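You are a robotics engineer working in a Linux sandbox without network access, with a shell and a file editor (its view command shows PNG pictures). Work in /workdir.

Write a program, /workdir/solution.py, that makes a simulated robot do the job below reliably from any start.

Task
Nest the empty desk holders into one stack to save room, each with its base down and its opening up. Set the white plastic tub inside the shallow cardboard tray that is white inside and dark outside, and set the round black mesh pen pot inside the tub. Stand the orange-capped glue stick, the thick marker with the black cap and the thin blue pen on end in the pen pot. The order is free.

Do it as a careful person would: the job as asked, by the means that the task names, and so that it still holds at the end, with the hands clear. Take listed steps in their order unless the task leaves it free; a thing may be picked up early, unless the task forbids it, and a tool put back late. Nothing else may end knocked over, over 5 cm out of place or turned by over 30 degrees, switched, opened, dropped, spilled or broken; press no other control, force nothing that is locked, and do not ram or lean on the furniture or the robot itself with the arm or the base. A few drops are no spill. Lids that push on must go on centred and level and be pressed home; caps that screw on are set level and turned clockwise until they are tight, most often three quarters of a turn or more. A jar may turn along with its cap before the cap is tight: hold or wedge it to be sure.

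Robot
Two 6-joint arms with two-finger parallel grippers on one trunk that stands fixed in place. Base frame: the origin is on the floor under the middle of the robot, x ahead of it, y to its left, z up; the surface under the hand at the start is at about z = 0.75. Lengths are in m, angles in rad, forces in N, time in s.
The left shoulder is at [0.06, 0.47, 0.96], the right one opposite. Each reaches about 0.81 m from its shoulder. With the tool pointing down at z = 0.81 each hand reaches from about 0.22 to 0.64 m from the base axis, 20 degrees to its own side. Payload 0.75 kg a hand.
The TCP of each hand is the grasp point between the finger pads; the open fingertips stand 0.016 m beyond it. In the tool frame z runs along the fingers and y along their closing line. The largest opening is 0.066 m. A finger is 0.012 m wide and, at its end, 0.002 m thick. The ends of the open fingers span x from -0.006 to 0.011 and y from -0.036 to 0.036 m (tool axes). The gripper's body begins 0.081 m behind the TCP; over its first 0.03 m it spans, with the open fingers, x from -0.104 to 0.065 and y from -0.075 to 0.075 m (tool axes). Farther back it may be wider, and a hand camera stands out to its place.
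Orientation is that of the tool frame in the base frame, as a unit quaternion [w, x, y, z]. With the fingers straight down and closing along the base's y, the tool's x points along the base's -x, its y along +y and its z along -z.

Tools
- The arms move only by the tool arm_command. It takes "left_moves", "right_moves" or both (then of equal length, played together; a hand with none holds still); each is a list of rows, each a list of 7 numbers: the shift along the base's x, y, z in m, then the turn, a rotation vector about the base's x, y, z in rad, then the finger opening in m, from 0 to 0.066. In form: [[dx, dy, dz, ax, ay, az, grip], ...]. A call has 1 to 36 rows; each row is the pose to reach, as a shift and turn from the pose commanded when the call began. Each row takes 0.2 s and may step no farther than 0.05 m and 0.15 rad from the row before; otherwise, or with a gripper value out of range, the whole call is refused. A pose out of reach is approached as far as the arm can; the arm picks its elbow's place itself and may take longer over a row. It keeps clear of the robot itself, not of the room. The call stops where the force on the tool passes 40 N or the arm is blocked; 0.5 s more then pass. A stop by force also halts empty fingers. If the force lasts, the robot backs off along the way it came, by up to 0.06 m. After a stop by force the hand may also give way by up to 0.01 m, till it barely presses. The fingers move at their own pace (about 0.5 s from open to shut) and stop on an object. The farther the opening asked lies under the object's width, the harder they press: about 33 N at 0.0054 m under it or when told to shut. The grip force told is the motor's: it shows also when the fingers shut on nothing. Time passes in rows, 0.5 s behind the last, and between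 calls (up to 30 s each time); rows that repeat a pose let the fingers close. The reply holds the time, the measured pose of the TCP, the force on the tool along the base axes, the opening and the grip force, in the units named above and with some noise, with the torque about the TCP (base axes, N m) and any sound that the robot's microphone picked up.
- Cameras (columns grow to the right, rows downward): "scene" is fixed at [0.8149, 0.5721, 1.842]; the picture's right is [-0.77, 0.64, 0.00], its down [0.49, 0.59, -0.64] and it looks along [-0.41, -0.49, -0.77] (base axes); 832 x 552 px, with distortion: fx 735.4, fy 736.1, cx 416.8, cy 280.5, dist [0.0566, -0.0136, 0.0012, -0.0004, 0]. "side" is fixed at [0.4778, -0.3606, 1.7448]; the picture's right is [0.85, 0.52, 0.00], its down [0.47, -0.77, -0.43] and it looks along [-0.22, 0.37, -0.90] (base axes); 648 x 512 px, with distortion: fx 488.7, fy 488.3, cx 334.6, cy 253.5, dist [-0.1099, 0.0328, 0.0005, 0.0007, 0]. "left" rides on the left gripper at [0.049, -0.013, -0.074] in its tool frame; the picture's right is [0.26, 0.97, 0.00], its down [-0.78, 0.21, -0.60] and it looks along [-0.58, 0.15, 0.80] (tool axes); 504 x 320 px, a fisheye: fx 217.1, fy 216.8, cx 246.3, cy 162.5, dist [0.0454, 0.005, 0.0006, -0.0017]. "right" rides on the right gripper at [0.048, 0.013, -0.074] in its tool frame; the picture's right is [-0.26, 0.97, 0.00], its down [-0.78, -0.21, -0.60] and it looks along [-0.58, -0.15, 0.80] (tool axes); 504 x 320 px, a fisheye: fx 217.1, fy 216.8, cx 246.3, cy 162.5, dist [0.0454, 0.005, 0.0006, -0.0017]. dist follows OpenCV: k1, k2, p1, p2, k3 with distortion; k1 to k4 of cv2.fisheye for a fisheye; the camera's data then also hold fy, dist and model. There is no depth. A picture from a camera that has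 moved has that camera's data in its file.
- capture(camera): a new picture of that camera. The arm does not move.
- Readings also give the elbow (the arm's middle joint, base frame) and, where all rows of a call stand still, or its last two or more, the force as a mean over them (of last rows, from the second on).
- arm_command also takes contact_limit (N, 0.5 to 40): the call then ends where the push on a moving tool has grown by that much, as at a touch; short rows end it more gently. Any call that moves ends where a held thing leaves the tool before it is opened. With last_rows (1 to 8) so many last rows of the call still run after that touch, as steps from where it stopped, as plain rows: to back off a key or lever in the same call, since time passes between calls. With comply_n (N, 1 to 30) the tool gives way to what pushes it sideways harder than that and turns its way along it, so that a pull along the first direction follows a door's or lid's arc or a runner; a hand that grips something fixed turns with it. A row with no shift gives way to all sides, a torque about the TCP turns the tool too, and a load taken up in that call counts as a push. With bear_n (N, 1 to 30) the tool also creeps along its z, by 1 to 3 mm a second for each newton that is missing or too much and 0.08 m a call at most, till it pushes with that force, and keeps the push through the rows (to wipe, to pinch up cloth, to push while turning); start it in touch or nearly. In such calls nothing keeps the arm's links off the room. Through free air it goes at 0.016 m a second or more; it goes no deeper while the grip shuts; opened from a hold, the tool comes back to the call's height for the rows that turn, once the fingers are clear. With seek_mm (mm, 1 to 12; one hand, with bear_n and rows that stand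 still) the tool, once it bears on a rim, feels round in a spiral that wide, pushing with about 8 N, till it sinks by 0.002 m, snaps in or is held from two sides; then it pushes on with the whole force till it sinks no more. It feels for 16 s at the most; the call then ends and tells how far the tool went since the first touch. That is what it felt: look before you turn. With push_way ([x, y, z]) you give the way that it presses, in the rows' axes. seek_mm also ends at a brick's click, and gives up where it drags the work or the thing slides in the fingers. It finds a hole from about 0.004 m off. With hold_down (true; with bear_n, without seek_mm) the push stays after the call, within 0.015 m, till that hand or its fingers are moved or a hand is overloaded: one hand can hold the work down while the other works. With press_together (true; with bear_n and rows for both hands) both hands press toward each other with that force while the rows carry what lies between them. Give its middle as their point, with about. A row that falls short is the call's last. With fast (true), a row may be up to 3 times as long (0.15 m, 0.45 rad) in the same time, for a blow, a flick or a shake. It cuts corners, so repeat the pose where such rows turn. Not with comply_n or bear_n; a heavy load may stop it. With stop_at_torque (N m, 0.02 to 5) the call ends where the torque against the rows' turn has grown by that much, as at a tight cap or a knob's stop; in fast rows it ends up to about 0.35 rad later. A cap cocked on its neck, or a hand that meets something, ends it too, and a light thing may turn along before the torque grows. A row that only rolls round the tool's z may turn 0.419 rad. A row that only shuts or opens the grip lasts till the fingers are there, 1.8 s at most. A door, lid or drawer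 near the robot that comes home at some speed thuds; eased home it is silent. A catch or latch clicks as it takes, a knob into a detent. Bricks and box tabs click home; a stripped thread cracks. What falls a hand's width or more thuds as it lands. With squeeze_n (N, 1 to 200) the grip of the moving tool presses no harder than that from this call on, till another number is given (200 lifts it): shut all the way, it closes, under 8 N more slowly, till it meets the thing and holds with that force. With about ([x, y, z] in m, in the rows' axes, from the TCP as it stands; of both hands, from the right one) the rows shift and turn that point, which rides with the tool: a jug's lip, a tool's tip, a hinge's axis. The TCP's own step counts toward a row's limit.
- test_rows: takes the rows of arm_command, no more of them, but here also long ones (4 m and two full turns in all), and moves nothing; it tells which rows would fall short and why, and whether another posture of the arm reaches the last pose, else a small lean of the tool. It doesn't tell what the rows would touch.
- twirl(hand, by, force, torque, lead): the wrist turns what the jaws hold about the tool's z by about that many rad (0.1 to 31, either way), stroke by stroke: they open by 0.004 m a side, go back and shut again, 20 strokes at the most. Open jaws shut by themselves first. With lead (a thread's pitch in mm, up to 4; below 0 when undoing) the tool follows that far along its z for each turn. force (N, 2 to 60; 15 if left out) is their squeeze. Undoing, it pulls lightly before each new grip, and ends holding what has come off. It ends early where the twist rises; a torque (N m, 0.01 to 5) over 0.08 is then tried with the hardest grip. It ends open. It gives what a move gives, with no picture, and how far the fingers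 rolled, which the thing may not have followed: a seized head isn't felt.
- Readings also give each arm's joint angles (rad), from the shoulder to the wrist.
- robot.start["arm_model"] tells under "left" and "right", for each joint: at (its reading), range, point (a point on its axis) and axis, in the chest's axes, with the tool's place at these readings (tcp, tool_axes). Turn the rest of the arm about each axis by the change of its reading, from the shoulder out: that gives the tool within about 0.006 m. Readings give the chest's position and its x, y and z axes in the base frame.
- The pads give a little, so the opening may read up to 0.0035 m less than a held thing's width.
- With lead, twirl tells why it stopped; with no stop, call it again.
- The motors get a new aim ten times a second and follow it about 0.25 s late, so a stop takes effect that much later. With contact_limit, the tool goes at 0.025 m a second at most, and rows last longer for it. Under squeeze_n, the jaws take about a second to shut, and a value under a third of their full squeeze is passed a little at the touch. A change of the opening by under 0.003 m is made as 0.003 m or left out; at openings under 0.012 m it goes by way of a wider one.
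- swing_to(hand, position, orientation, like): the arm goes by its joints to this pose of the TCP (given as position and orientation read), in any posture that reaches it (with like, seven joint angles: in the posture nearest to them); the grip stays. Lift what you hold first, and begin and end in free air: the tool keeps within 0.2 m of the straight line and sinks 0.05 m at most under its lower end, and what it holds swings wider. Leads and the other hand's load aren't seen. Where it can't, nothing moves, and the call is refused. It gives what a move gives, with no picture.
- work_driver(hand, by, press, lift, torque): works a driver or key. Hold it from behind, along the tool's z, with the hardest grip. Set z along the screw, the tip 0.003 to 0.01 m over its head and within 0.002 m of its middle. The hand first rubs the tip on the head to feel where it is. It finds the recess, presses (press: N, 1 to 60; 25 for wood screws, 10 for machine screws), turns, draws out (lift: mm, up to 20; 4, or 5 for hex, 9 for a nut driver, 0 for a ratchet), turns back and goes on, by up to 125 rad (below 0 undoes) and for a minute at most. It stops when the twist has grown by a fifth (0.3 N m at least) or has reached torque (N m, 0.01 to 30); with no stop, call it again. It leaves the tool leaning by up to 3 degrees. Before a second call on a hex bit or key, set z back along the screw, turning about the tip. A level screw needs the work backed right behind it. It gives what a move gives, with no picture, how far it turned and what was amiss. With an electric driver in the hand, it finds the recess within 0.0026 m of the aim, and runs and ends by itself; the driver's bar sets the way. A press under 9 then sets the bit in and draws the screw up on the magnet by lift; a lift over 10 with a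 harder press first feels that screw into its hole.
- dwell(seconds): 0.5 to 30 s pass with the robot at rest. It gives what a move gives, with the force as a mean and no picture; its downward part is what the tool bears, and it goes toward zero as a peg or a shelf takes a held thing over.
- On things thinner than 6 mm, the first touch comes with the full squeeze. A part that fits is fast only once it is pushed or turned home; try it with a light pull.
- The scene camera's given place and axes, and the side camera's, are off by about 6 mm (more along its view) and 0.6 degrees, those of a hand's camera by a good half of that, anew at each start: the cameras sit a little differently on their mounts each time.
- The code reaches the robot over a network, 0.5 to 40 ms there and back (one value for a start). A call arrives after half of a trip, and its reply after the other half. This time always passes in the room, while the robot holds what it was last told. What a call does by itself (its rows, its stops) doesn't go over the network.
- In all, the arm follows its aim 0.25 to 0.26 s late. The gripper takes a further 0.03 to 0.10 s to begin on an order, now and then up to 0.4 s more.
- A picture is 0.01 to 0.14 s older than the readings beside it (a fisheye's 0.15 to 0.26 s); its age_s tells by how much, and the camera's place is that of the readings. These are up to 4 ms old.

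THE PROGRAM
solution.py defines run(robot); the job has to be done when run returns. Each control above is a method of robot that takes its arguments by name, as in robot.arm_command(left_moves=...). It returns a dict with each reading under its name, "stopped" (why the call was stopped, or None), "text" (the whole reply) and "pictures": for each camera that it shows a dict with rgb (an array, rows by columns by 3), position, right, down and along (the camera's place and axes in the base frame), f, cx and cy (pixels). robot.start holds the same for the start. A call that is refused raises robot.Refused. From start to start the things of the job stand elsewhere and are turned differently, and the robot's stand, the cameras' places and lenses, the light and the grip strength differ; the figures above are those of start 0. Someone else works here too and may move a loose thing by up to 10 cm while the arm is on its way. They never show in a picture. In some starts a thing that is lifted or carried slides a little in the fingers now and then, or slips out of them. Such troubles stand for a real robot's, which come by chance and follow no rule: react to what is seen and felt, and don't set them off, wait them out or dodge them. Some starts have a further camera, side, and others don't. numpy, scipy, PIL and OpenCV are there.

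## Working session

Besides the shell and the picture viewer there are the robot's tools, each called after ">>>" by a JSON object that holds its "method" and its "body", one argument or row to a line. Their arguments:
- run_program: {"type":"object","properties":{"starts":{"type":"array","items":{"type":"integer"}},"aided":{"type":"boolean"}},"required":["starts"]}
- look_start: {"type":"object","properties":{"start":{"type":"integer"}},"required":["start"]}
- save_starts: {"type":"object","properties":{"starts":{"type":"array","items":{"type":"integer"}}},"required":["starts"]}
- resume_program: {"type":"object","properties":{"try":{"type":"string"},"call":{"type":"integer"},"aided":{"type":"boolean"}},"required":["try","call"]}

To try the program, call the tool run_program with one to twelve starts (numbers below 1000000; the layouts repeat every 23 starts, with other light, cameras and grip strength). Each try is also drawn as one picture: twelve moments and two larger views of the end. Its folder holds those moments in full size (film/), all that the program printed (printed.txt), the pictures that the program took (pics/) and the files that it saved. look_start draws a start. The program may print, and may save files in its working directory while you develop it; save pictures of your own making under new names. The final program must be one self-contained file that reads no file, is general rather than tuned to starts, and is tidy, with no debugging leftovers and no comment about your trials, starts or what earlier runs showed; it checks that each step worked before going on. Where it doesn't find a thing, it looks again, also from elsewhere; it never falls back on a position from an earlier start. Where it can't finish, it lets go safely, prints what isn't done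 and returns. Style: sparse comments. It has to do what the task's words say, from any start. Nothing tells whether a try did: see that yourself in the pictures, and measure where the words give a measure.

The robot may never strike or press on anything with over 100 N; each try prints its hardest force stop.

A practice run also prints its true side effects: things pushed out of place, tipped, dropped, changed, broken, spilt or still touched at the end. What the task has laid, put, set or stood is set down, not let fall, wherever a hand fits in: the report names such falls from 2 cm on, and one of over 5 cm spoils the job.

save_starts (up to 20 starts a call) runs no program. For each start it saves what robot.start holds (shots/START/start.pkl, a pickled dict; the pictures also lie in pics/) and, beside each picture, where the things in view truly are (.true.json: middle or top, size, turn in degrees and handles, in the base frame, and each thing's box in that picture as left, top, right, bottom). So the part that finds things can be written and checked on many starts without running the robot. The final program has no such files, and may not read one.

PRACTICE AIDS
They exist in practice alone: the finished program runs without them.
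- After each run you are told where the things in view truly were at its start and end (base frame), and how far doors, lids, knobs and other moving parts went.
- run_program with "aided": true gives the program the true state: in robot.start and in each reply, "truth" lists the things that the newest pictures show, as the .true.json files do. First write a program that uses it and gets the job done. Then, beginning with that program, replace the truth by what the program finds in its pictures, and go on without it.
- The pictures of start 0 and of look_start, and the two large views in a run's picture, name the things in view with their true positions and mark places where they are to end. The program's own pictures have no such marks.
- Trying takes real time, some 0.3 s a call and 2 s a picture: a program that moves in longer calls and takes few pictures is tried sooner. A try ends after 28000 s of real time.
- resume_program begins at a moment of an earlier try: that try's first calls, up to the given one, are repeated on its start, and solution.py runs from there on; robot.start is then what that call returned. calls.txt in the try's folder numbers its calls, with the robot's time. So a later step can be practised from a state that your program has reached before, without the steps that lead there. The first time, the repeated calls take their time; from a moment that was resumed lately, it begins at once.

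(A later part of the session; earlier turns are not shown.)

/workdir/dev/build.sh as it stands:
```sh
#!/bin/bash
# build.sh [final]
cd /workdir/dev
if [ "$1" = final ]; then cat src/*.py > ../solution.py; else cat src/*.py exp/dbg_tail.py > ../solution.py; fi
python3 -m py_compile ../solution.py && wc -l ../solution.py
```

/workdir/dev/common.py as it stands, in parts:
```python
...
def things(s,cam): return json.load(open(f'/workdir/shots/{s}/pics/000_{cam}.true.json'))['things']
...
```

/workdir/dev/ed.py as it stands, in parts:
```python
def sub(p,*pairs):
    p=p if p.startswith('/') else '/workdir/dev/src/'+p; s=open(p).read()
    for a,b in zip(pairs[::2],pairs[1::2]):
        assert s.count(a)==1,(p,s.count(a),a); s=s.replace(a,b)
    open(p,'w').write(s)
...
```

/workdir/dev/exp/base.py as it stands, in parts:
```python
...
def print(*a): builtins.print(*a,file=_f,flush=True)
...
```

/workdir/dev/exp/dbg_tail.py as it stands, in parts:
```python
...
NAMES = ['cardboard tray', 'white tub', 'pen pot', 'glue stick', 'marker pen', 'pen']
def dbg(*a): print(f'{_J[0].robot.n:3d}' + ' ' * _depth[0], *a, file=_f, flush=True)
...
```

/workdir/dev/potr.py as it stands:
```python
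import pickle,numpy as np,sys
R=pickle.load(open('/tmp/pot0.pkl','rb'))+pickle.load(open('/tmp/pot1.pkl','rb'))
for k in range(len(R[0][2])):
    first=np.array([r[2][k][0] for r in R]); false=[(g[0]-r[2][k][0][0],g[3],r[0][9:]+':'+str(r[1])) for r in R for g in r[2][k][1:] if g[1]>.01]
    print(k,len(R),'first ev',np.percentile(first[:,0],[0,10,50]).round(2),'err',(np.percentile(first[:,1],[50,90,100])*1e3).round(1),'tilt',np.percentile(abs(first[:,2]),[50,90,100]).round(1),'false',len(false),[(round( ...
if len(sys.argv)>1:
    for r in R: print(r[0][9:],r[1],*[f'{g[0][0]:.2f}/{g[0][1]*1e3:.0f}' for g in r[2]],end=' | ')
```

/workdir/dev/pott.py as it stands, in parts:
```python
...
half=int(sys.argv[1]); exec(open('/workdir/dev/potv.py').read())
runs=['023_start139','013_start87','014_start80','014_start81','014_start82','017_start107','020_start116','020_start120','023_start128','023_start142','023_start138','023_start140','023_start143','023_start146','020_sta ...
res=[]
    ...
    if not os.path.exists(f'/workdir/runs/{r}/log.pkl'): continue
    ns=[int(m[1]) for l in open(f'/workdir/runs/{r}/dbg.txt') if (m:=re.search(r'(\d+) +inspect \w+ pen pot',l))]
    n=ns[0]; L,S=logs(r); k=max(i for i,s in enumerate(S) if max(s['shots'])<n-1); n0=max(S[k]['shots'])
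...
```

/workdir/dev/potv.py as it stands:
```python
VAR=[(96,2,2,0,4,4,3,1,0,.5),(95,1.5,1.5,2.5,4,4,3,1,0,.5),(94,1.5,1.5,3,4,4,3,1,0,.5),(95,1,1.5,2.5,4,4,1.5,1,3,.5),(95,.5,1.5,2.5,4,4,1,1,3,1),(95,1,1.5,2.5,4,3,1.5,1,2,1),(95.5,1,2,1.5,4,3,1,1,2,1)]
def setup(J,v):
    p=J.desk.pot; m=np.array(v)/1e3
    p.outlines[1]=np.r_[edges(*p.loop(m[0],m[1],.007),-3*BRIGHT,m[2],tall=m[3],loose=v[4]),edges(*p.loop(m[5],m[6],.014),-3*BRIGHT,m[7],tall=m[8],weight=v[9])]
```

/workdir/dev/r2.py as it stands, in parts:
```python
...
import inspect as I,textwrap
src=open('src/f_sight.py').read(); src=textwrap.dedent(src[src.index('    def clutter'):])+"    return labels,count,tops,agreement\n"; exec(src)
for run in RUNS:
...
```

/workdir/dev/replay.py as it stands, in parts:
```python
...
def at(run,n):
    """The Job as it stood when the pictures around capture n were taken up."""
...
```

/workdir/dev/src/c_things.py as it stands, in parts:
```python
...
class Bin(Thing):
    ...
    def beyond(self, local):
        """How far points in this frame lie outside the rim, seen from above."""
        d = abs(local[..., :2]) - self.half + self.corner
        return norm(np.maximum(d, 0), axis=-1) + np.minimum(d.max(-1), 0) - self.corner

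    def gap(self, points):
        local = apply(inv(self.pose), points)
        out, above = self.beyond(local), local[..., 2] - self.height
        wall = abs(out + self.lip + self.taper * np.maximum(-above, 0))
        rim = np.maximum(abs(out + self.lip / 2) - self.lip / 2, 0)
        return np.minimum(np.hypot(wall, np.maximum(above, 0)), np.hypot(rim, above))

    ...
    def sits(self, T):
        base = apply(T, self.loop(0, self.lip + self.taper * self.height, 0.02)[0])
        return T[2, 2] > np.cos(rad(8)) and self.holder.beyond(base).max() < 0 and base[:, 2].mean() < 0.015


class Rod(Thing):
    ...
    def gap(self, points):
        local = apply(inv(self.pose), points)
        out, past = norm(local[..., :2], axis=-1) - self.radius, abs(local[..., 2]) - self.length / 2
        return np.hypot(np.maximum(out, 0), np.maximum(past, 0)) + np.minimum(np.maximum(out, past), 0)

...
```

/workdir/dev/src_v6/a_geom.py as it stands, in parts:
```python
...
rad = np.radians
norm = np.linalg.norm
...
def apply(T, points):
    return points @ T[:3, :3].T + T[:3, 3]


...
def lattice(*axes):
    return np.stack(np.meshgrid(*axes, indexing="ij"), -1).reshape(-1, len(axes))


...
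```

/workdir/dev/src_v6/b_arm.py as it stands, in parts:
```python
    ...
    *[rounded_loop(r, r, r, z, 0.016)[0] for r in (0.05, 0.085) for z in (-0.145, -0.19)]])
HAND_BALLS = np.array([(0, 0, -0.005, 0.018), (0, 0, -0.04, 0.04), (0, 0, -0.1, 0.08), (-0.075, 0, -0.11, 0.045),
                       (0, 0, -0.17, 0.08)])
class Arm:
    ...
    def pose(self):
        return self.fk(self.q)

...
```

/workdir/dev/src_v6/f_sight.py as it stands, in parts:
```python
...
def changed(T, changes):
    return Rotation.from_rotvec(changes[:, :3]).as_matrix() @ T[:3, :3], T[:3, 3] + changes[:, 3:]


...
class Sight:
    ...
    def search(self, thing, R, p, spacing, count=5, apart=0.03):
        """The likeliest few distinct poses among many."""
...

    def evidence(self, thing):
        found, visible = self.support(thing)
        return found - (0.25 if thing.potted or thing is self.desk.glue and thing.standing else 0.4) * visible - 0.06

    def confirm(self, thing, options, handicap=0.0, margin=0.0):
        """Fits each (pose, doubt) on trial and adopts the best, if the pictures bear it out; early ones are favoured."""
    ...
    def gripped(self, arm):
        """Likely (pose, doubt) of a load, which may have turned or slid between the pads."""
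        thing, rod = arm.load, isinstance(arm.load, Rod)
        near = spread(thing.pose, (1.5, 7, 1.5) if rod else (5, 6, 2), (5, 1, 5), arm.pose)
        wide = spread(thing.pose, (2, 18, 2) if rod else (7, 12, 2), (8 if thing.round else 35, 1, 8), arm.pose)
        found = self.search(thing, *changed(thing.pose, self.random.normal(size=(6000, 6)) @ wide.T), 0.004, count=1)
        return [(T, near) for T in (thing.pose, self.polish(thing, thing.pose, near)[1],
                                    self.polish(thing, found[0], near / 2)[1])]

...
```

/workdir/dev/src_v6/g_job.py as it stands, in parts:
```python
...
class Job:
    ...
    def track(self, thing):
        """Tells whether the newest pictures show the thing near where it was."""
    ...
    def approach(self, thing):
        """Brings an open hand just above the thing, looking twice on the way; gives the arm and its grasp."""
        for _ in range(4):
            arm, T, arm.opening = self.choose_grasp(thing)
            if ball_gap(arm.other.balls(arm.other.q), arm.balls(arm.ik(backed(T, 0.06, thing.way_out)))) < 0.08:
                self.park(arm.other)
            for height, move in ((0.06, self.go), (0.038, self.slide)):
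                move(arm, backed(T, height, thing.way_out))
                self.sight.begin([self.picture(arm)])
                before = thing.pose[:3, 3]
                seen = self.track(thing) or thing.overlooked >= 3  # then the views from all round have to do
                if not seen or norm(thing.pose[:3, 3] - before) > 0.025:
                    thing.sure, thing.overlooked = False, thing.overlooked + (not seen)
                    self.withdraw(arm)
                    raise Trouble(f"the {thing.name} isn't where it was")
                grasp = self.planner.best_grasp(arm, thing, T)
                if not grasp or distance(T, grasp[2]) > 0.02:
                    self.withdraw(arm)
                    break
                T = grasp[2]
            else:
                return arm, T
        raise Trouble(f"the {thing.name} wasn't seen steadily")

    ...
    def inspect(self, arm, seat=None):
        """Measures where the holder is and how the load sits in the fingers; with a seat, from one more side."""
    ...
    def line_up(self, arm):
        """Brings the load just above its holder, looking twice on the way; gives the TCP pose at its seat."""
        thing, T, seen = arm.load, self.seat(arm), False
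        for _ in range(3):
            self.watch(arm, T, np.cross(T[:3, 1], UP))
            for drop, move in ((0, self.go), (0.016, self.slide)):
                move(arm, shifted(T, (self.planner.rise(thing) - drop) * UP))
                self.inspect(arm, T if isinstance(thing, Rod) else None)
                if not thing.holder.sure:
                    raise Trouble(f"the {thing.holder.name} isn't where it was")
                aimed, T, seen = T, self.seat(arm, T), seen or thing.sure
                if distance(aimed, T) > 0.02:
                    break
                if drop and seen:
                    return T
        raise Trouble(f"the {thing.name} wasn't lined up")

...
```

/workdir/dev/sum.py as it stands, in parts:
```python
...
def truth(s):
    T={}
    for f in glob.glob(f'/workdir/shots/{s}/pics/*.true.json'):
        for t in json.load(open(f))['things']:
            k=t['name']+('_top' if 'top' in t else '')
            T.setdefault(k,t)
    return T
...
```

View /workdir/view/a.png

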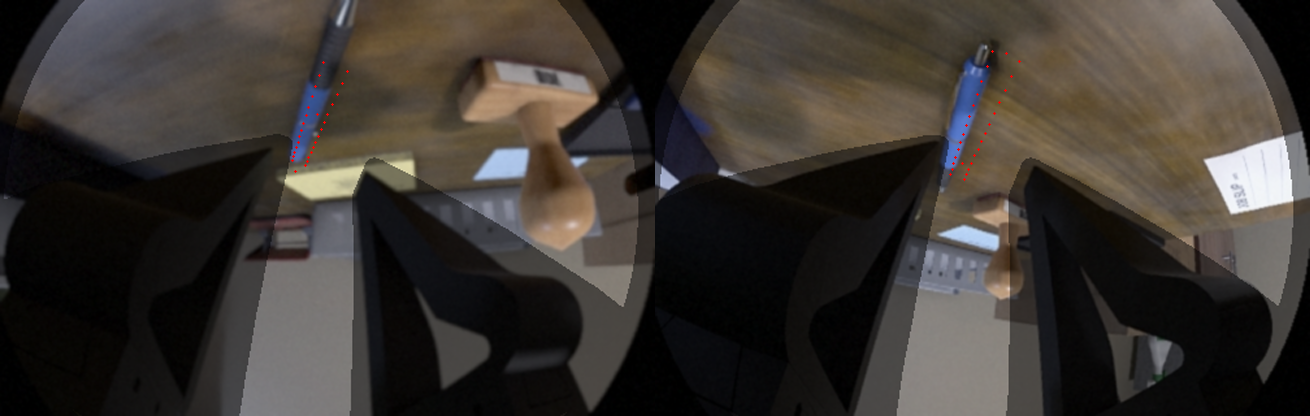

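```bash
cd /workdir; python3 - <<'EOF'
import glob,re,numpy as np,collections
out=collections.defaultdict(list)
for f in sorted(glob.glob('runs/*/dbg.txt')):
    if int(f.split('/')[1][:3])<14: continue
    last={}; k=9
    for l in open(f):
        if 'fetch ===' in l: k=0
        m=re.search(r'(white tub|pen pot|glue stick|marker|blue pen) @\[(.*?)\]',l)
        if m:
            p=np.array(m[2].split(),float)
            if 'track True' in l and k<2 and m[1] in last: out[m[1],k].append(int(np.linalg.norm(p-last[m[1]]))); k+=1
            elif 'track' in l: k=9
            last[m[1]]=p
for k in sorted(out): print(k,len(out[k]),sorted(out[k])[::-1][:14])
EOF
cd dev; cat > /tmp/e7.py <<'EOF'
import sys; sys.path.insert(0,'/workdir/dev')
from ed import *
sub('b_arm.py','''HAND_BALLS =''','''PADS = lattice((-0.004, 0.002, 0.008), [0], np.linspace(-0.016, 0.014, 7))
HAND_BALLS =''')
sub('f_sight.py','''    def evidence(self, thing):
''','''    def evidence(self, thing):
        """Above 0 if the pictures bear out the thing's pose; a load also has to lie between the pads."""
        if any(arm.load is thing and thing.gap(apply(arm.pose, PADS)).min() > 0.004 for arm in self.arms):
            return -1.0
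''','''        found = self.search(thing, *changed(thing.pose, self.random.normal(size=(6000, 6)) @ wide.T), 0.004, count=1)
''','''        wide = np.c_[wide, np.r_[0, 0, 0, 0.025 * rod * thing.pose[:3, 2]]]
        found = self.search(thing, *changed(thing.pose, self.random.normal(size=(9000, 7)) @ wide.T), 0.004, count=1)
''')
sub('c_things.py','''        return T[2, 2] > np.cos(rad(8)) and self.holder.beyond(base).max() < 0 and base[:, 2].mean() < 0.015
''','''        return T[2, 2] > np.cos(rad(8)) and self.holder.beyond(base).max() < 0 and -0.005 < T[2, 3] < 0.015
''')
sub('g_job.py','self.inspect(arm, T if isinstance(thing, Rod) else None)','self.inspect(arm, T if thing.round else None)',
'''            for height, move in ((0.06, self.go), (0.038, self.slide)):''','''            for height, move, tolerance in ((0.06, self.go, 0.025), (0.038, self.slide, 0.012)):''',
'''                before = thing.pose[:3, 3]
''','''                before = thing.pose
''','norm(thing.pose[:3, 3] - before) > 0.025:','norm((thing.pose - before)[:3, 2:] * (0.03, 1)) > tolerance:')
EOF
python3 /tmp/e7.py; grep -h "TOUCH" -A2 ../runs/02[023]*/dbg.txt | grep "inspect" | sed 's/.*inspect //; s/ lean.*//' | awk '{print $1,$3,$NF}' | sort | uniq -c
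```

```text
('blue pen', 0) 96 [5, 5, 4, 4, 4, 4, 4, 4, 4, 4, 4, 4, 4, 3]
('blue pen', 1) 95 [82, 34, 19, 11, 4, 3, 3, 2, 2, 2, 2, 2, 2, 2]
('glue stick', 0) 68 [4, 4, 3, 3, 3, 3, 3, 3, 3, 3, 3, 3, 3, 3]
('glue stick', 1) 68 [2, 1, 1, 1, 1, 1, 1, 1, 1, 1, 1, 1, 1, 1]
('marker', 0) 87 [53, 46, 41, 22, 6, 6, 5, 5, 5, 5, 5, 5, 5, 4]
('marker', 1) 83 [80, 76, 59, 49, 4, 3, 3, 3, 2, 2, 2, 2, 2, 2]
('pen pot', 0) 83 [30, 21, 6, 5, 5, 5, 4, 4, 4, 4, 4, 4, 4, 4]
('pen pot', 1) 85 [102, 48, 5, 3, 3, 2, 2, 2, 2, 2, 2, 2, 1, 1]
('white tub', 0) 75 [70, 37, 26, 13, 6, 6, 5, 5, 5, 5, 5, 4, 4, 4]
('white tub', 1) 75 [6, 6, 3, 2, 1, 1, 1, 1, 1, 1, 1, 1, 1, 1]
      1 False pot 793]
      2 True pot 801]
      1 True pot 802]
      2 True pot 803]
      8 True pot 804]
     10 True pot 805]
      7 True pot 806]
      4 True pot 807]
      2 True pot 811]
      1 True tub 799]
      2 True tub 800]
     13 True tub 801]
      7 True tub 802]
     11 True tub 803]
      1 True tub 804]
      1 True tub 806]
```

```bash
cd /workdir/dev; printf 'VAR=[0]\ndef setup(J,var): pass\n' > potv.py; export OMP_NUM_THREADS=1 OPENBLAS_NUM_THREADS=1; (DBG=/tmp/r1.txt timeout 560 python3 pott.py 1 &  timeout 560 python3 pott.py 0; wait); python3 potr.py; cat > /tmp/v.py <<'EOF'
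import sys,re; sys.path.insert(0,'/workdir/dev')
from replay import *
for r in ['023_start128','023_start138','023_start141','023_start144','014_start80','014_start82','017_start105','020_start120']:
    o=[]
    for n in [int(m[1]) for l in open(f'/workdir/runs/{r}/dbg.txt') if (m:=re.search(r'(\d+) +inspect \w+ (glue|marker|blue)',l))][:7]:
        J=at(r,n); arm=next(a for a in J.arms if a.load); th=arm.load; J.track(th.holder); s=J.sight.confirm(th,J.sight.gripped(arm),handicap=.08)
        t=J.robot.truth[NAMES[J.desk.things.index(th)]]; o.append(f"{th.name[0]}{int(s)}:{(th.pose[2,3]-t['centre'][2])*1e3:.0f}")
    print(r,*o,flush=True)
EOF
timeout 500 python3 /tmp/v.py; ./build.sh
```

```text
0 21 first ev [-0.25 -0.02  0.18] err [ 3.9  5.3 22.5] tilt [0.8 2.1 4.7] false 21 [(-0.01, 0, '139:85'), (-0.03, 1, '139:85'), (-0.03, 1, '139:94'), (-0.05, 0, '139:94'), (-0.1, 0, '139:91')]
023_start128 g1:2 g1:2 m1:-1 m1:-0 b0:-62 b0:-61 b1:-2
023_start138 g1:0 g1:0 m1:4 m1:3 b1:2 b1:2
023_start141 g1:1 g1:2 m1:2 m1:3 b1:-1 b1:-2
023_start144 g1:1 g1:1 m1:4 m1:4 b1:1 b1:3
1608 ../solution.pyTraceback (most recent call last):
  File "/tmp/v.py", line 6, in <module>
    J=at(r,n); arm=next(a for a in J.arms if a.load); th=arm.load; J.track(th.holder); s=J.sight.confirm(th,J.sight.gripped(arm),handicap=.08)
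  File "/workdir/dev/replay.py", line 36, in at
    L,S=logs(run); s=next(s for s in S if max(s['shots'])>=n); rb=Rb(); rb.start=L[0][2]; rb.truth={}; rb.n=max(s['shots']); J=_J[0]=Job(rb); views=[]
        ~~~~^^^^^
  File "/workdir/dev/replay.py", line 33, in logs
    def logs(run): return [pickle.load(open(f'/workdir/runs/{run}/{f}.pkl','rb')) for f in('log','snaps')]
                                       ~~~~^^^^^^^^^^^^^^^^^^^^^^^^^^^^^^^^^^^^^
FileNotFoundError: [Errno 2] No such file or directory: '/workdir/runs/014_start80/log.pkl'
```

```bash
cd /workdir; dev/build.sh
```

```text
1608 ../solution.py
```

>>> {"method": "run_program", "body": {
  "starts": [139,140,148,149,150,151,152,153,154,155],
  "aided": true
}}

```text
start 139: the program ran to its end; ended at 560 s after 263 calls; force stops 0; side effects: none; picture: runs/024_start139/film.png
truly, at the start (base frame, m): white tub middle [0.313, -0.397, 0.8], turned -2.0 degrees; cardboard tray top [0.417, -0.127, 0.751], turned -97.0 degrees; pen pot middle [0.285, 0.212, 0.799], turned -111.0 degrees; white tub top [0.313, -0.397, 0.753], turned -2.0 degrees; glue stick middle [0.502, 0.137, 0.798], turned 147.0 degrees; pen pot top [0.285, 0.212, 0.754], turned -111.0 degrees; marker pen middle [0.566, 0.05, 0.759], turned 0.0 degrees; pen middle [0.445, 0.202, 0.755], turned 172.0 degrees; rubber stamp middle [0.499, 0.266, 0.789], turned -107.0 degrees; loose job slip middle [0.322, 0.344, 0.751], its own corners [[0.294, 0.402, 0.75], [0.278, 0.298, 0.75], [0.351, 0.287, 0.75], [0.367, 0.391, 0.75]], 100% lying open; cardboard tray middle [0.409, -0.124, 0.773], turned -97.0 degrees; ink pad middle [0.483, 0.377, 0.757], turned -95.0 degrees; slip pad middle [0.607, 0.152,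 0.754], turned -92.0 degrees; ink pad lid middle [0.556, 0.371, 0.755], turned to 178.0 degrees (shut 0.0, open 178.0); loose order slip middle [0.628, 0.292, 0.75], its own corners [[0.597, 0.348, 0.75], [0.586, 0.244, 0.75], [0.66, 0.236, 0.75], [0.671, 0.341, 0.75]], 100% lying open
truly, at the end (base frame, m): white tub middle [0.371, -0.085, 0.802], turned -6.0 degrees; cardboard tray top [0.417, -0.127, 0.751], turned -97.0 degrees; pen pot middle [0.333, -0.081, 0.804], turned -79.0 degrees; white tub top [0.371, -0.085, 0.754], turned -6.0 degrees; glue stick middle [0.338, -0.092, 0.807], turned 128.0 degrees; pen pot top [0.333, -0.081, 0.759], turned -79.0 degrees; marker pen middle [0.316, -0.07, 0.827], turned -80.0 degrees; pen middle [0.325, -0.079, 0.817], turned -148.0 degrees; paper scrap middle [0.346, -0.56, 0.752], turned 172.0 degrees; paper scrap middle [0.321, -0.603, 0.752], turned 153.0 degrees; paper scrap middle [0.345, -0.599, 0.753], turned -178.0 degrees; paper scrap middle [0.338, -0.621, 0.751], turned -137.0 degrees; loose job slip middle [0.322, 0.344, 0.751], its own corners [[0.294, 0.402, 0.75], [0.278, 0.298, 0.75], [0.351, 0.287, 0.75], [0.367, 0.391, 0.75]], 100% lying open; stapler arm middle [0.495, -0.717, 0.79], turned to -0.0 degrees (shut 0.0, open 5.0); ink pad middle [0.483, 0.377, 0.757], turned -95.0 degrees; staple magazine middle [0.497, -0.701, 0.774], slid to 0.0 (shut 0.0, open 0.06)
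truly, parts that move: ink pad lid turns from 0 (shut) to 178 (open) degrees: 178 at the start, 178 to 178 on the way, 178 at the end; stapler arm turns from 0 (shut) to 5 (open) degrees: -0 at the start, -0 to -0 on the way, -0 at the end; staple magazine slides from 0 (shut) to 60 (open) mm: 0 at the start, 0 to 0 on the way, 0 at the end; staple carrier turns from 0 (shut) to 10 (open) degrees: -0 at the start, -0 to -0 on the way, -0 at the end; punch lever turns from 0 (shut) to 17 (open) degrees: -0 at the start, -0 to -0 on the way, -0 at the end; punch pins slides from 0 (shut) to 9 (open) mm: -0 at the start, -0 to -0 on the way, -0 at the end
Setback: the pen pot isn't where it was.

start 140: the program ran to its end; ended at 520 s after 247 calls; force stops 0; side effects: none; picture: runs/024_start140/film.png
truly, at the start (base frame, m): white tub middle [0.406, -0.205, 0.8], turned 9.0 degrees; cardboard tray top [0.47, 0.054, 0.751], turned -83.0 degrees; pen pot middle [0.272, 0.239, 0.799], turned -36.0 degrees; white tub top [0.406, -0.205, 0.753], turned 9.0 degrees; glue stick middle [0.496, 0.313, 0.798], turned 89.0 degrees; pen pot top [0.272, 0.239, 0.754], turned -36.0 degrees; marker pen middle [0.534, 0.25, 0.759], turned -154.0 degrees; pen middle [0.403, 0.365, 0.755], turned 27.0 degrees; cardboard tray middle [0.461, 0.055, 0.773], turned -83.0 degrees; rubber stamp middle [0.458, 0.455, 0.789], turned -93.0 degrees; loose job slip middle [0.266, 0.506, 0.751], its own corners [[0.225, 0.555, 0.75], [0.234, 0.451, 0.75], [0.307, 0.457, 0.75], [0.299, 0.561, 0.75]], 100% lying open; slip pad middle [0.589, 0.369, 0.754], turned -78.0 degrees; ink pad middle [0.416, 0.56, 0.757], turned -81.0 degrees; ink pad lid middle [0.489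, 0.571, 0.755], turned to 178.0 degrees (shut 0.0, open 178.0); loose order slip middle [0.576, 0.527, 0.75], its own corners [[0.532, 0.574, 0.75], [0.546, 0.47, 0.75], [0.62, 0.48, 0.75], [0.606, 0.584, 0.75]], 100% lying open
truly, at the end (base frame, m): white tub middle [0.424, 0.021, 0.802], turned 6.0 degrees; cardboard tray top [0.47, 0.053, 0.751], turned -83.0 degrees; pen pot middle [0.387, 0.014, 0.804], turned 11.0 degrees; white tub top [0.424, 0.021, 0.754], turned 6.0 degrees; glue stick middle [0.4, 0.008, 0.807], turned 104.0 degrees; pen pot top [0.387, 0.014, 0.759], turned 11.0 degrees; marker pen middle [0.367, 0.021, 0.826], turned -120.0 degrees; pen middle [0.384, 0.008, 0.817], turned 81.0 degrees; loose job slip middle [0.266, 0.506, 0.751], its own corners [[0.225, 0.555, 0.75], [0.234, 0.451, 0.75], [0.307, 0.457, 0.75], [0.299, 0.561, 0.75]], 100% lying open; ink pad middle [0.416, 0.56, 0.757], turned -81.0 degrees; rubber stamp middle [0.458, 0.455, 0.789], turned -93.0 degrees; ink pad lid middle [0.489, 0.571, 0.755], turned to 178.0 degrees (shut 0.0, open 178.0); paper scrap middle [0.486, -0.416, 0.752], turned 167.0 degrees; paper scrap middle [0.507, -0.429, 0.751], turned -124.0 degrees; paper scrap middle [0.509, -0.406, 0.753], turned -164.0 degrees; paper scrap middle [0.5, -0.368, 0.752], turned -174.0 degrees
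truly, parts that move: ink pad lid turns from 0 (shut) to 178 (open) degrees: 178 at the start, 178 to 178 on the way, 178 at the end; staple magazine slides from 0 (shut) to 60 (open) mm: 0 at the start, 0 to 0 on the way, 0 at the end; stapler arm turns from 0 (shut) to 5 (open) degrees: -0 at the start, -0 to -0 on the way, -0 at the end; punch lever turns from 0 (shut) to 17 (open) degrees: -0 at the start, -0 to -0 on the way, -0 at the end; punch pins slides from 0 (shut) to 9 (open) mm: -0 at the start, -0 to -0 on the way, -0 at the end

start 148: the program ran to its end; ended at 651 s after 298 calls; force stops 0; side effects: none; picture: runs/024_start148/film.png
truly, at the start (base frame, m): white tub middle [0.409, -0.273, 0.8], turned 172.0 degrees; cardboard tray top [0.421, 0.007, 0.751], turned 89.0 degrees; pen pot middle [0.311, 0.297, 0.799], turned -100.0 degrees; white tub top [0.409, -0.273, 0.753], turned 172.0 degrees; glue stick middle [0.388, 0.257, 0.798], turned 73.0 degrees; pen pot top [0.311, 0.297, 0.754], turned -100.0 degrees; marker pen middle [0.479, 0.18, 0.759], turned 177.0 degrees; pen middle [0.51, 0.27, 0.755], turned -63.0 degrees; cardboard tray middle [0.43, 0.004, 0.773], turned 89.0 degrees; rubber stamp middle [0.483, 0.385, 0.789], turned -101.0 degrees; loose job slip middle [0.299, 0.44, 0.751], its own corners [[0.265, 0.494, 0.75], [0.26, 0.39, 0.75], [0.334, 0.386, 0.75], [0.339, 0.491, 0.75]], 100% lying open; slip pad middle [0.602, 0.283, 0.754], turned -86.0 degrees; ink pad middle [0.455, 0.494, 0.757], turned -89.0 degrees
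truly, at the end (base frame, m): white tub middle [0.411, 0.008, 0.802], turned -178.0 degrees; cardboard tray top [0.421, 0.007, 0.751], turned 89.0 degrees; pen pot middle [0.369, 0.003, 0.804], turned -145.0 degrees; white tub top [0.411, 0.008, 0.754], turned -178.0 degrees; glue stick middle [0.381, -0.005, 0.807], turned 50.0 degrees; pen pot top [0.369, 0.003, 0.759], turned -145.0 degrees; marker pen middle [0.378, 0.017, 0.823], turned -12.0 degrees; pen middle [0.362, 0.013, 0.819], turned -119.0 degrees; loose job slip middle [0.299, 0.44, 0.751], its own corners [[0.265, 0.494, 0.75], [0.26, 0.39, 0.75], [0.334, 0.386, 0.75], [0.339, 0.491, 0.75]], 100% lying open; paper scrap middle [0.398, -0.502, 0.752], turned 159.0 degrees; paper scrap middle [0.417, -0.518, 0.751], turned -131.0 degrees; paper scrap middle [0.422, -0.495, 0.753], turned -172.0 degrees; paper scrap middle [0.419, -0.457, 0.752], turned 178.0 degrees; ink pad middle [0.455, 0.494, 0.757], turned -89.0 degrees; rubber stamp middle [0.483, 0.385, 0.789], turned -101.0 degrees; ink pad lid middle [0.529, 0.496, 0.755], turned to 178.0 degrees (shut 0.0, open 178.0)
truly, parts that move: ink pad lid turns from 0 (shut) to 178 (open) degrees: 178 at the start, 178 to 178 on the way, 178 at the end; stapler arm turns from 0 (shut) to 5 (open) degrees: -0 at the start, -0 to -0 on the way, -0 at the end; staple carrier turns from 0 (shut) to 10 (open) degrees: -0 at the start, -0 to -0 on the way, -0 at the end; staple magazine slides from 0 (shut) to 60 (open) mm: 0 at the start, 0 to 0 on the way, 0 at the end; punch lever turns from 0 (shut) to 17 (open) degrees: -0 at the start, -0 to -0 on the way, -0 at the end
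Setback: the marker isn't where it was.

start 149: the program ran to its end; ended at 605 s after 283 calls; force stops 0; side effects: none; picture: runs/024_start149/film.png
truly, at the start (base frame, m): white tub middle [0.427, -0.348, 0.8], turned -178.0 degrees; cardboard tray top [0.423, -0.097, 0.751], turned -88.0 degrees; pen pot middle [0.214, 0.208, 0.799], turned -90.0 degrees; white tub top [0.427, -0.348, 0.753], turned -178.0 degrees; glue stick middle [0.311, 0.157, 0.798], turned -113.0 degrees; pen pot top [0.214, 0.208, 0.754], turned -90.0 degrees; marker pen middle [0.541, 0.104, 0.759], turned -6.0 degrees; pen middle [0.336, 0.279, 0.755], turned -142.0 degrees; loose job slip middle [0.257, 0.395, 0.751], its own corners [[0.22, 0.447, 0.75], [0.22, 0.342, 0.75], [0.294, 0.342, 0.75], [0.294, 0.447, 0.75]], 100% lying open; paper scrap middle [0.4, -0.542, 0.752], turned 162.0 degrees; ink pad middle [0.411, 0.412, 0.757], turned -86.0 degrees; paper scrap middle [0.418, -0.495, 0.752], turned -179.0 degrees; paper scrap middle [0.424, -0.534, 0.753], turned -169.0 degrees; paper scrap middle [0.42, -0.557, 0.751], turned -128.0 degrees; rubber stamp middle [0.445, 0.304, 0.789], turned -98.0 degrees; ink pad lid middle [0.485, 0.417, 0.755], turned to 178.0 degrees (shut 0.0, open 178.0)
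truly, at the end (base frame, m): white tub middle [0.374, -0.063, 0.802], turned -179.0 degrees; cardboard tray top [0.423, -0.097, 0.751], turned -88.0 degrees; pen pot middle [0.337, -0.069, 0.804], turned -140.0 degrees; white tub top [0.374, -0.063, 0.754], turned -179.0 degrees; glue stick middle [0.345, -0.082, 0.807], turned -155.0 degrees; pen pot top [0.337, -0.069, 0.759], turned -140.0 degrees; marker pen middle [0.336, -0.058, 0.826], turned -107.0 degrees; pen middle [0.331, -0.095, 0.823], turned -27.0 degrees; paper scrap middle [0.4, -0.542, 0.752], turned 162.0 degrees; paper scrap middle [0.418, -0.495, 0.752], turned -179.0 degrees; paper scrap middle [0.424, -0.534, 0.753], turned -169.0 degrees; paper scrap middle [0.42, -0.557, 0.751], turned -128.0 degrees; loose job slip middle [0.257, 0.395, 0.751], its own corners [[0.22, 0.447, 0.75], [0.22, 0.342, 0.75], [0.294, 0.342, 0.75], [0.294, 0.447, 0.75]], 100% lying open; ink pad middle [0.411, 0.412, 0.757], turned -86.0 degrees; ink pad lid middle [0.485, 0.417, 0.755], turned to 178.0 degrees (shut 0.0, open 178.0); rubber stamp middle [0.445, 0.304, 0.789], turned -98.0 degrees
truly, parts that move: ink pad lid turns from 0 (shut) to 178 (open) degrees: 178 at the start, 178 to 178 on the way, 178 at the end; stapler arm turns from 0 (shut) to 5 (open) degrees: -0 at the start, -0 to -0 on the way, -0 at the end; staple magazine slides from 0 (shut) to 60 (open) mm: 0 at the start, 0 to 0 on the way, 0 at the end; staple carrier turns from 0 (shut) to 10 (open) degrees: -0 at the start, -0 to -0 on the way, -0 at the end; punch lever turns from 0 (shut) to 17 (open) degrees: -0 at the start, -0 to -0 on the way, -0 at the end; punch pins slides from 0 (shut) to 9 (open) mm: -0 at the start, -0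 to -0 on the way, -0 at the end

start 150: the program ran to its end; ended at 550 s after 262 calls; force stops 0; side effects: none; picture: runs/024_start150/film.png
truly, at the start (base frame, m): white tub middle [0.397, -0.293, 0.8], turned 178.0 degrees; cardboard tray top [0.436, -0.094, 0.751], turned -92.0 degrees; pen pot middle [0.325, 0.151, 0.799], turned 59.0 degrees; white tub top [0.397, -0.293, 0.753], turned 178.0 degrees; glue stick middle [0.459, 0.078, 0.798], turned -10.0 degrees; pen pot top [0.325, 0.151, 0.754], turned 59.0 degrees; marker pen middle [0.565, 0.076, 0.759], turned -5.0 degrees; pen middle [0.354, 0.304, 0.755], turned -123.0 degrees; rubber stamp middle [0.488, 0.304, 0.789], turned -102.0 degrees; cardboard tray middle [0.428, -0.091, 0.773], turned -92.0 degrees; ink pad middle [0.463, 0.414, 0.757], turned -90.0 degrees; slip pad middle [0.604, 0.199, 0.754], turned -87.0 degrees; ink pad lid middle [0.537, 0.413, 0.755], turned to 178.0 degrees (shut 0.0, open 178.0); loose job slip middle [0.309, 0.444, 0.751], its own corners [[0.277, 0.499, 0.75], [0.268, 0.394, 0.75], [0.342, 0.388, 0.75], [0.35, 0.493, 0.75]], 100% lying open; loose order slip middle [0.618, 0.415, 0.75], its own corners [[0.583, 0.469, 0.75], [0.58, 0.364, 0.75], [0.654, 0.362, 0.75], [0.657, 0.467, 0.75]], 100% lying open; paper scrap middle [0.402, -0.456, 0.752], turned 176.0 degrees
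truly, at the end (base frame, m): white tub middle [0.389, -0.055, 0.802], turned 177.0 degrees; cardboard tray top [0.436, -0.094, 0.751], turned -92.0 degrees; pen pot middle [0.352, -0.055, 0.804], turned 55.0 degrees; glue stick middle [0.358, -0.067, 0.807], turned -28.0 degrees; pen pot top [0.352, -0.055, 0.759], turned 55.0 degrees; marker pen middle [0.333, -0.048, 0.826], turned -86.0 degrees; pen middle [0.344, -0.055, 0.817], turned -150.0 degrees; paper scrap middle [0.38, -0.501, 0.752], turned 157.0 degrees; paper scrap middle [0.398, -0.518, 0.751], turned -133.0 degrees; loose job slip middle [0.309, 0.444, 0.751], its own corners [[0.277, 0.499, 0.75], [0.268, 0.394, 0.75], [0.342, 0.388, 0.75], [0.35, 0.493, 0.75]], 100% lying open; paper scrap middle [0.404, -0.495, 0.753], turned -173.0 degrees; paper scrap middle [0.402, -0.456, 0.752], turned 176.0 degrees; ink pad middle [0.463, 0.414, 0.757], turned -90.0 degrees; stapler arm middle [0.563, -0.601, 0.79], turned to -0.0 degrees (shut 0.0, open 5.0); staple carrier middle [0.563, -0.602, 0.778], turned to -0.0 degrees (shut 0.0, open 10.0); staple magazine middle [0.563, -0.585, 0.774], slid to 0.0 (shut 0.0, open 0.06)
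truly, parts that move: ink pad lid turns from 0 (shut) to 178 (open) degrees: 178 at the start, 178 to 178 on the way, 178 at the end; stapler arm turns from 0 (shut) to 5 (open) degrees: -0 at the start, -0 to -0 on the way, -0 at the end; staple carrier turns from 0 (shut) to 10 (open) degrees: -0 at the start, -0 to -0 on the way, -0 at the end; punch lever turns from 0 (shut) to 17 (open) degrees: -0 at the start, -0 to -0 on the way, -0 at the end; punch pins slides from 0 (shut) to 9 (open) mm: -0 at the start, -0 to -0 on the way, -0 at the end; staple magazine slides from 0 (shut) to 60 (open) mm: 0 at the start, 0 to 0 on the way, 0 at the end
Setback: the pen pot isn't where it was.

start 151: the program ran to its end; ended at 547 s after 258 calls; force stops 0; side effects: none; picture: runs/024_start151/film.png
truly, at the start (base frame, m): white tub middle [0.472, -0.224, 0.8], turned -163.0 degrees; cardboard tray top [0.421, 0.043, 0.751], turned -83.0 degrees; pen pot middle [0.222, 0.354, 0.799], turned -135.0 degrees; white tub top [0.472, -0.224, 0.753], turned -163.0 degrees; glue stick middle [0.253, 0.188, 0.798], turned -126.0 degrees; pen pot top [0.222, 0.354, 0.754], turned -135.0 degrees; marker pen middle [0.453, 0.261, 0.759], turned 118.0 degrees; pen middle [0.402, 0.367, 0.755], turned -178.0 degrees; cardboard tray middle [0.412, 0.044, 0.773], turned -83.0 degrees; rubber stamp middle [0.407, 0.444, 0.789], turned -93.0 degrees; slip pad middle [0.539, 0.359, 0.754], turned -78.0 degrees; ink pad middle [0.364, 0.548, 0.757], turned -81.0 degrees; ink pad lid middle [0.438, 0.56, 0.755], turned to 178.0 degrees (shut 0.0, open 178.0); loose job slip middle [0.214, 0.504, 0.751], its own corners [[0.172, 0.553, 0.75], [0.181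, 0.448, 0.75], [0.255, 0.455, 0.75], [0.246, 0.559, 0.75]], 100% lying open; loose order slip middle [0.523, 0.526, 0.75], its own corners [[0.479, 0.573, 0.75], [0.494, 0.469, 0.75], [0.567, 0.48, 0.75], [0.553, 0.584, 0.75]], 100% lying open
truly, at the end (base frame, m): white tub middle [0.374, 0.043, 0.802], turned -173.0 degrees; cardboard tray top [0.421, 0.043, 0.751], turned -83.0 degrees; pen pot middle [0.369, 0.043, 0.804], turned -111.0 degrees; white tub top [0.374, 0.043, 0.754], turned -173.0 degrees; glue stick middle [0.382, 0.044, 0.807], turned 165.0 degrees; pen pot top [0.369, 0.043, 0.759], turned -111.0 degrees; marker pen middle [0.353, 0.057, 0.826], turned -84.0 degrees; pen middle [0.352, 0.038, 0.819], turned -52.0 degrees; rubber stamp middle [0.407, 0.444, 0.789], turned -93.0 degrees; ink pad middle [0.364, 0.548, 0.757], turned -81.0 degrees; loose job slip middle [0.214, 0.504, 0.751], its own corners [[0.172, 0.553, 0.75], [0.181, 0.448, 0.75], [0.255, 0.455, 0.75], [0.246, 0.559, 0.75]], 100% lying open; ink pad lid middle [0.438, 0.56, 0.755], turned to 178.0 degrees (shut 0.0, open 178.0); paper scrap middle [0.438, -0.417, 0.752], turned 167.0 degrees; paper scrap middle [0.459, -0.43, 0.751], turned -123.0 degrees; paper scrap middle [0.461, -0.407, 0.753], turned -164.0 degrees; loose order slip middle [0.523, 0.526, 0.75], its own corners [[0.479, 0.573, 0.75], [0.494, 0.469, 0.75], [0.567, 0.48, 0.75], [0.553, 0.584, 0.75]], 100% lying open
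truly, parts that move: ink pad lid turns from 0 (shut) to 178 (open) degrees: 178 at the start, 178 to 178 on the way, 178 at the end; punch lever turns from 0 (shut) to 17 (open) degrees: -0 at the start, -0 to -0 on the way, -0 at the end; stapler arm turns from 0 (shut) to 5 (open) degrees: -0 at the start, -0 to -0 on the way, -0 at the end; staple carrier turns from 0 (shut) to 10 (open) degrees: -0 at the start, -0 to -0 on the way, -0 at the end; punch pins slides from 0 (shut) to 9 (open) mm: -0 at the start, -0 to -0 on the way, -0 at the end

start 152: the program ran to its end; ended at 567 s after 273 calls; force stops 0; side effects: none; picture: runs/024_start152/film.png
truly, at the start (base frame, m): white tub middle [0.425, -0.259, 0.8], turned -180.0 degrees; cardboard tray top [0.454, -0.059, 0.751], turned -90.0 degrees; pen pot middle [0.239, 0.192, 0.799], turned -114.0 degrees; white tub top [0.425, -0.259, 0.753], turned -180.0 degrees; glue stick middle [0.409, 0.143, 0.798], turned -137.0 degrees; pen pot top [0.239, 0.192, 0.754], turned -114.0 degrees; marker pen middle [0.547, 0.144, 0.759], turned 7.0 degrees; pen middle [0.435, 0.229, 0.755], turned -141.0 degrees; rubber stamp middle [0.487, 0.341, 0.789], turned -100.0 degrees; cardboard tray middle [0.445, -0.056, 0.773], turned -90.0 degrees; loose job slip middle [0.302, 0.428, 0.751], its own corners [[0.266, 0.481, 0.75], [0.263, 0.376, 0.75], [0.337, 0.374, 0.75], [0.34, 0.479, 0.75]], 100% lying open; ink pad middle [0.456, 0.45, 0.757], turned -88.0 degrees; slip pad middle [0.608, 0.242, 0.754], turned -85.0 degrees; ink pad lid middle [0.531, 0.453, 0.755], turned to 178.0 degrees (shut 0.0, open 178.0); loose order slip middle [0.612, 0.414, 0.75], its own corners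 [[0.573, 0.466, 0.75], [0.576, 0.361, 0.75], [0.65, 0.362, 0.75], [0.647, 0.467, 0.75]], 100% lying open
truly, at the end (base frame, m): white tub middle [0.409, -0.021, 0.802], turned -178.0 degrees; cardboard tray top [0.454, -0.059, 0.751], turned -90.0 degrees; pen pot middle [0.371, -0.026, 0.804], turned -87.0 degrees; white tub top [0.409, -0.021, 0.754], turned -178.0 degrees; glue stick middle [0.377, -0.036, 0.807], turned -155.0 degrees; pen pot top [0.371, -0.026, 0.759], turned -87.0 degrees; marker pen middle [0.358, -0.011, 0.827], turned -73.0 degrees; pen middle [0.364, -0.021, 0.818], turned -158.0 degrees; loose job slip middle [0.302, 0.428, 0.751], its own corners [[0.266, 0.481, 0.75], [0.263, 0.376, 0.75], [0.337, 0.374, 0.75], [0.34, 0.479, 0.75]], 100% lying open; paper scrap middle [0.417, -0.513, 0.752], turned 160.0 degrees; paper scrap middle [0.437, -0.529, 0.751], turned -130.0 degrees; paper scrap middle [0.441, -0.506, 0.753], turned -171.0 degrees; paper scrap middle [0.437, -0.467, 0.752], turned 179.0 degrees; ink pad middle [0.456, 0.45, 0.757], turned -88.0 degrees; rubber stamp middle [0.487, 0.341, 0.789], turned -100.0 degrees; ink pad lid middle [0.531, 0.453, 0.755], turned to 178.0 degrees (shut 0.0, open 178.0)
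truly, parts that move: ink pad lid turns from 0 (shut) to 178 (open) degrees: 178 at the start, 178 to 178 on the way, 178 at the end; stapler arm turns from 0 (shut) to 5 (open) degrees: -0 at the start, -0 to -0 on the way, -0 at the end; staple magazine slides from 0 (shut) to 60 (open) mm: 0 at the start, 0 to 0 on the way, 0 at the end; staple carrier turns from 0 (shut) to 10 (open) degrees: -0 at the start, -0 to -0 on the way, -0 at the end; punch lever turns from 0 (shut) to 17 (open) degrees: -0 at the start, -0 to -0 on the way, -0 at the end; punch pins slides from 0 (shut) to 9 (open) mm: -0 at the start, -0 to -0 on the way, -0 at the end
Setback: the blue pen slipped out of the fingers.

start 153: the program ran to its end; ended at 539 s after 260 calls; force stops 0; side effects: none; picture: runs/024_start153/film.png
truly, at the start (base frame, m): white tub middle [0.489, -0.259, 0.8], turned -12.0 degrees; cardboard tray top [0.504, -0.007, 0.751], turned -92.0 degrees; pen pot middle [0.255, 0.238, 0.799], turned -158.0 degrees; white tub top [0.489, -0.259, 0.753], turned -12.0 degrees; glue stick middle [0.427, 0.307, 0.798], turned 91.0 degrees; pen pot top [0.255, 0.238, 0.754], turned -158.0 degrees; marker pen middle [0.633, 0.164, 0.759], turned 174.0 degrees; pen middle [0.518, 0.252, 0.755], turned 140.0 degrees; cardboard tray middle [0.496, -0.004, 0.773], turned -92.0 degrees; rubber stamp middle [0.552, 0.392, 0.789], turned -102.0 degrees; loose job slip middle [0.369, 0.472, 0.751], its own corners [[0.336, 0.527, 0.75], [0.329, 0.422, 0.75], [0.403, 0.417, 0.75], [0.41, 0.522, 0.75]], 100% lying open; ink pad middle [0.525, 0.501, 0.757], turned -90.0 degrees; slip pad middle [0.669, 0.288, 0.754], turned -87.0 degrees
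truly, at the end (base frame, m): white tub middle [0.457, -0.004, 0.802], turned -1.0 degrees; cardboard tray top [0.504, -0.007, 0.751], turned -92.0 degrees; pen pot middle [0.419, -0.004, 0.804], turned -127.0 degrees; white tub top [0.457, -0.004, 0.754], turned -1.0 degrees; glue stick middle [0.429, -0.015, 0.807], turned 61.0 degrees; pen pot top [0.419, -0.004, 0.759], turned -127.0 degrees; marker pen middle [0.399, -0.007, 0.826], turned -9.0 degrees; pen middle [0.42, 0.015, 0.83], turned -132.0 degrees; loose job slip middle [0.369, 0.472, 0.751], its own corners [[0.336, 0.527, 0.75], [0.329, 0.422, 0.75], [0.403, 0.417, 0.75], [0.41, 0.522, 0.75]], 100% lying open; paper scrap middle [0.451, -0.472, 0.752], turned 158.0 degrees; paper scrap middle [0.47, -0.488, 0.751], turned -132.0 degrees; paper scrap middle [0.476, -0.466, 0.753], turned -173.0 degrees; paper scrap middle [0.473, -0.427, 0.752], turned 177.0 degrees; ink pad middle [0.525, 0.501, 0.757], turned -90.0 degrees; rubber stamp middle [0.552, 0.392, 0.789], turned -102.0 degrees; stapler arm middle [0.635, -0.569, 0.79], turned to -0.0 degrees (shut 0.0, open 5.0)
truly, parts that move: ink pad lid turns from 0 (shut) to 178 (open) degrees: 178 at the start, 178 to 178 on the way, 178 at the end; stapler arm turns from 0 (shut) to 5 (open) degrees: -0 at the start, -0 to -0 on the way, -0 at the end; punch lever turns from 0 (shut) to 17 (open) degrees: -0 at the start, -0 to -0 on the way, -0 at the end; punch pins slides from 0 (shut) to 9 (open) mm: -0 at the start, -0 to -0 on the way, -0 at the end

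start 154: the program ran to its end; ended at 527 s after 245 calls; force stops 0; side effects: none; picture: runs/024_start154/film.png
truly, at the start (base frame, m): white tub middle [0.474, -0.259, 0.8], turned 163.0 degrees; cardboard tray top [0.494, 0.006, 0.751], turned -89.0 degrees; pen pot middle [0.378, 0.231, 0.799], turned 176.0 degrees; white tub top [0.474, -0.259, 0.753], turned 163.0 degrees; glue stick middle [0.422, 0.323, 0.798], turned 21.0 degrees; pen pot top [0.378, 0.231, 0.754], turned 176.0 degrees; marker pen middle [0.533, 0.233, 0.759], turned 100.0 degrees; pen middle [0.476, 0.345, 0.755], turned 88.0 degrees; cardboard tray middle [0.485, 0.009, 0.773], turned -89.0 degrees; rubber stamp middle [0.525, 0.406, 0.789], turned -99.0 degrees; loose job slip middle [0.339, 0.466, 0.751], its own corners [[0.303, 0.519, 0.75], [0.301, 0.414, 0.75], [0.375, 0.412, 0.75], [0.377, 0.517, 0.75]], 100% lying open; slip pad middle [0.646, 0.308, 0.754], turned -84.0 degrees; ink pad middle [0.494, 0.515, 0.757], turned -87.0 degrees; ink pad lid middle [0.568, 0.518, 0.755], turned to 178.0 degrees (shut 0.0, open 178.0); loose order slip middle [0.649, 0.454, 0.75], its own corners [[0.611, 0.505, 0.75], [0.614, 0.4, 0.75], [0.688, 0.402, 0.75], [0.685, 0.507, 0.75]], 100% lying open; paper scrap middle [0.479, -0.428, 0.752], turned 179.0 degrees
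truly, at the end (base frame, m): white tub middle [0.449, 0.009, 0.802], turned -180.0 degrees; cardboard tray top [0.494, 0.006, 0.751], turned -89.0 degrees; pen pot middle [0.413, 0.009, 0.804], turned 135.0 degrees; white tub top [0.449, 0.009, 0.754], turned -180.0 degrees; glue stick middle [0.419, -0.002, 0.807], turned 21.0 degrees; pen pot top [0.413, 0.009, 0.759], turned 135.0 degrees; marker pen middle [0.395, 0.01, 0.826], turned 53.0 degrees; pen middle [0.426, 0.034, 0.829], turned -134.0 degrees; loose job slip middle [0.339, 0.466, 0.751], its own corners [[0.303, 0.519, 0.75], [0.301, 0.414, 0.75], [0.375, 0.412, 0.75], [0.377, 0.517, 0.75]], 100% lying open; paper scrap middle [0.46, -0.474, 0.752], turned 161.0 degrees; ink pad middle [0.494, 0.515, 0.757], turned -87.0 degrees; paper scrap middle [0.479, -0.49, 0.751], turned -130.0 degrees; paper scrap middle [0.484, -0.467, 0.753], turned -170.0 degrees; paper scrap middle [0.479, -0.428, 0.752], turned 179.0 degrees; rubber stamp middle [0.525, 0.406, 0.789], turned -99.0 degrees; ink pad lid middle [0.568, 0.518, 0.755], turned to 178.0 degrees (shut 0.0, open 178.0)
truly, parts that move: ink pad lid turns from 0 (shut) to 178 (open) degrees: 178 at the start, 178 to 178 on the way, 178 at the end; staple magazine slides from 0 (shut) to 60 (open) mm: 0 at the start, 0 to 0 on the way, 0 at the end; stapler arm turns from 0 (shut) to 5 (open) degrees: -0 at the start, -0 to -0 on the way, -0 at the end; staple carrier turns from 0 (shut) to 10 (open) degrees: -0 at the start, -0 to -0 on the way, -0 at the end; punch lever turns from 0 (shut) to 17 (open) degrees: -0 at the start, -0 to -0 on the way, -0 at the end

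start 155: the program ran to its end; ended at 560 s after 262 calls; force stops 0; side effects: none; picture: runs/024_start155/film.png
truly, at the start (base frame, m): white tub middle [0.426, -0.28, 0.8], turned 169.0 degrees; cardboard tray top [0.424, -0.022, 0.751], turned -91.0 degrees; pen pot middle [0.318, 0.217, 0.799], turned -112.0 degrees; white tub top [0.426, -0.28, 0.753], turned 169.0 degrees; glue stick middle [0.451, 0.174, 0.798], turned -158.0 degrees; pen pot top [0.318, 0.217, 0.754], turned -112.0 degrees; marker pen middle [0.571, 0.172, 0.759], turned -4.0 degrees; pen middle [0.329, 0.318, 0.755], turned -23.0 degrees; cardboard tray middle [0.416, -0.019, 0.773], turned -91.0 degrees; rubber stamp middle [0.468, 0.377, 0.789], turned -101.0 degrees; ink pad middle [0.441, 0.487, 0.757], turned -89.0 degrees; slip pad middle [0.586, 0.274, 0.754], turned -86.0 degrees; loose job slip middle [0.284, 0.433, 0.751], its own corners [[0.25, 0.488, 0.75], [0.244, 0.383, 0.75], [0.318, 0.378, 0.75], [0.324, 0.483, 0.75]], 100% lying open; ink pad lid middle [0.515, 0.487, 0.755], turned to 178.0 degrees (shut 0.0, open 178.0); loose order slip middle [0.594, 0.411, 0.75], its own corners [[0.557, 0.464, 0.75], [0.557, 0.359, 0.75], [0.631, 0.358, 0.75], [0.631, 0.463, 0.75]], 100% lying open
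truly, at the end (base frame, m): white tub middle [0.398, -0.018, 0.802], turned 179.0 degrees; cardboard tray top [0.424, -0.022, 0.751], turned -91.0 degrees; pen pot middle [0.357, -0.015, 0.804], turned -73.0 degrees; white tub top [0.398, -0.018, 0.754], turned 179.0 degrees; glue stick middle [0.361, -0.027, 0.807], turned 158.0 degrees; pen pot top [0.357, -0.015, 0.759], turned -73.0 degrees; marker pen middle [0.353, 0.005, 0.826], turned -157.0 degrees; pen middle [0.339, -0.001, 0.826], turned 88.0 degrees; paper scrap middle [0.375, -0.51, 0.752], turned 159.0 degrees; loose job slip middle [0.284, 0.433, 0.751], its own corners [[0.25, 0.488, 0.75], [0.244, 0.383, 0.75], [0.318, 0.378, 0.75], [0.324, 0.483, 0.75]], 100% lying open; paper scrap middle [0.394, -0.526, 0.751], turned -132.0 degrees; paper scrap middle [0.399, -0.504, 0.753], turned -172.0 degrees; paper scrap middle [0.396, -0.465, 0.752], turned 178.0 degrees; ink pad middle [0.441, 0.487, 0.757], turned -89.0 degrees; rubber stamp middle [0.468, 0.377, 0.789], turned -101.0 degrees; ink pad lid middle [0.515, 0.487, 0.755], turned to 178.0 degrees (shut 0.0, open 178.0)
truly, parts that move: ink pad lid turns from 0 (shut) to 178 (open) degrees: 178 at the start, 178 to 178 on the way, 178 at the end; stapler arm turns from 0 (shut) to 5 (open) degrees: -0 at the start, -0 to -0 on the way, -0 at the end; staple carrier turns from 0 (shut) to 10 (open) degrees: -0 at the start, -0 to -0 on the way, -0 at the end; staple magazine slides from 0 (shut) to 60 (open) mm: 0 at the start, 0 to 0 on the way, 0 at the end; punch lever turns from 0 (shut) to 17 (open) degrees: -0 at the start, -0 to -0 on the way, -0 at the end; punch pins slides from 0 (shut) to 9 (open) mm: -0 at the start, -0 to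 -0 on the way, -0 at the end
Setback: the pen pot isn't where it was.
```

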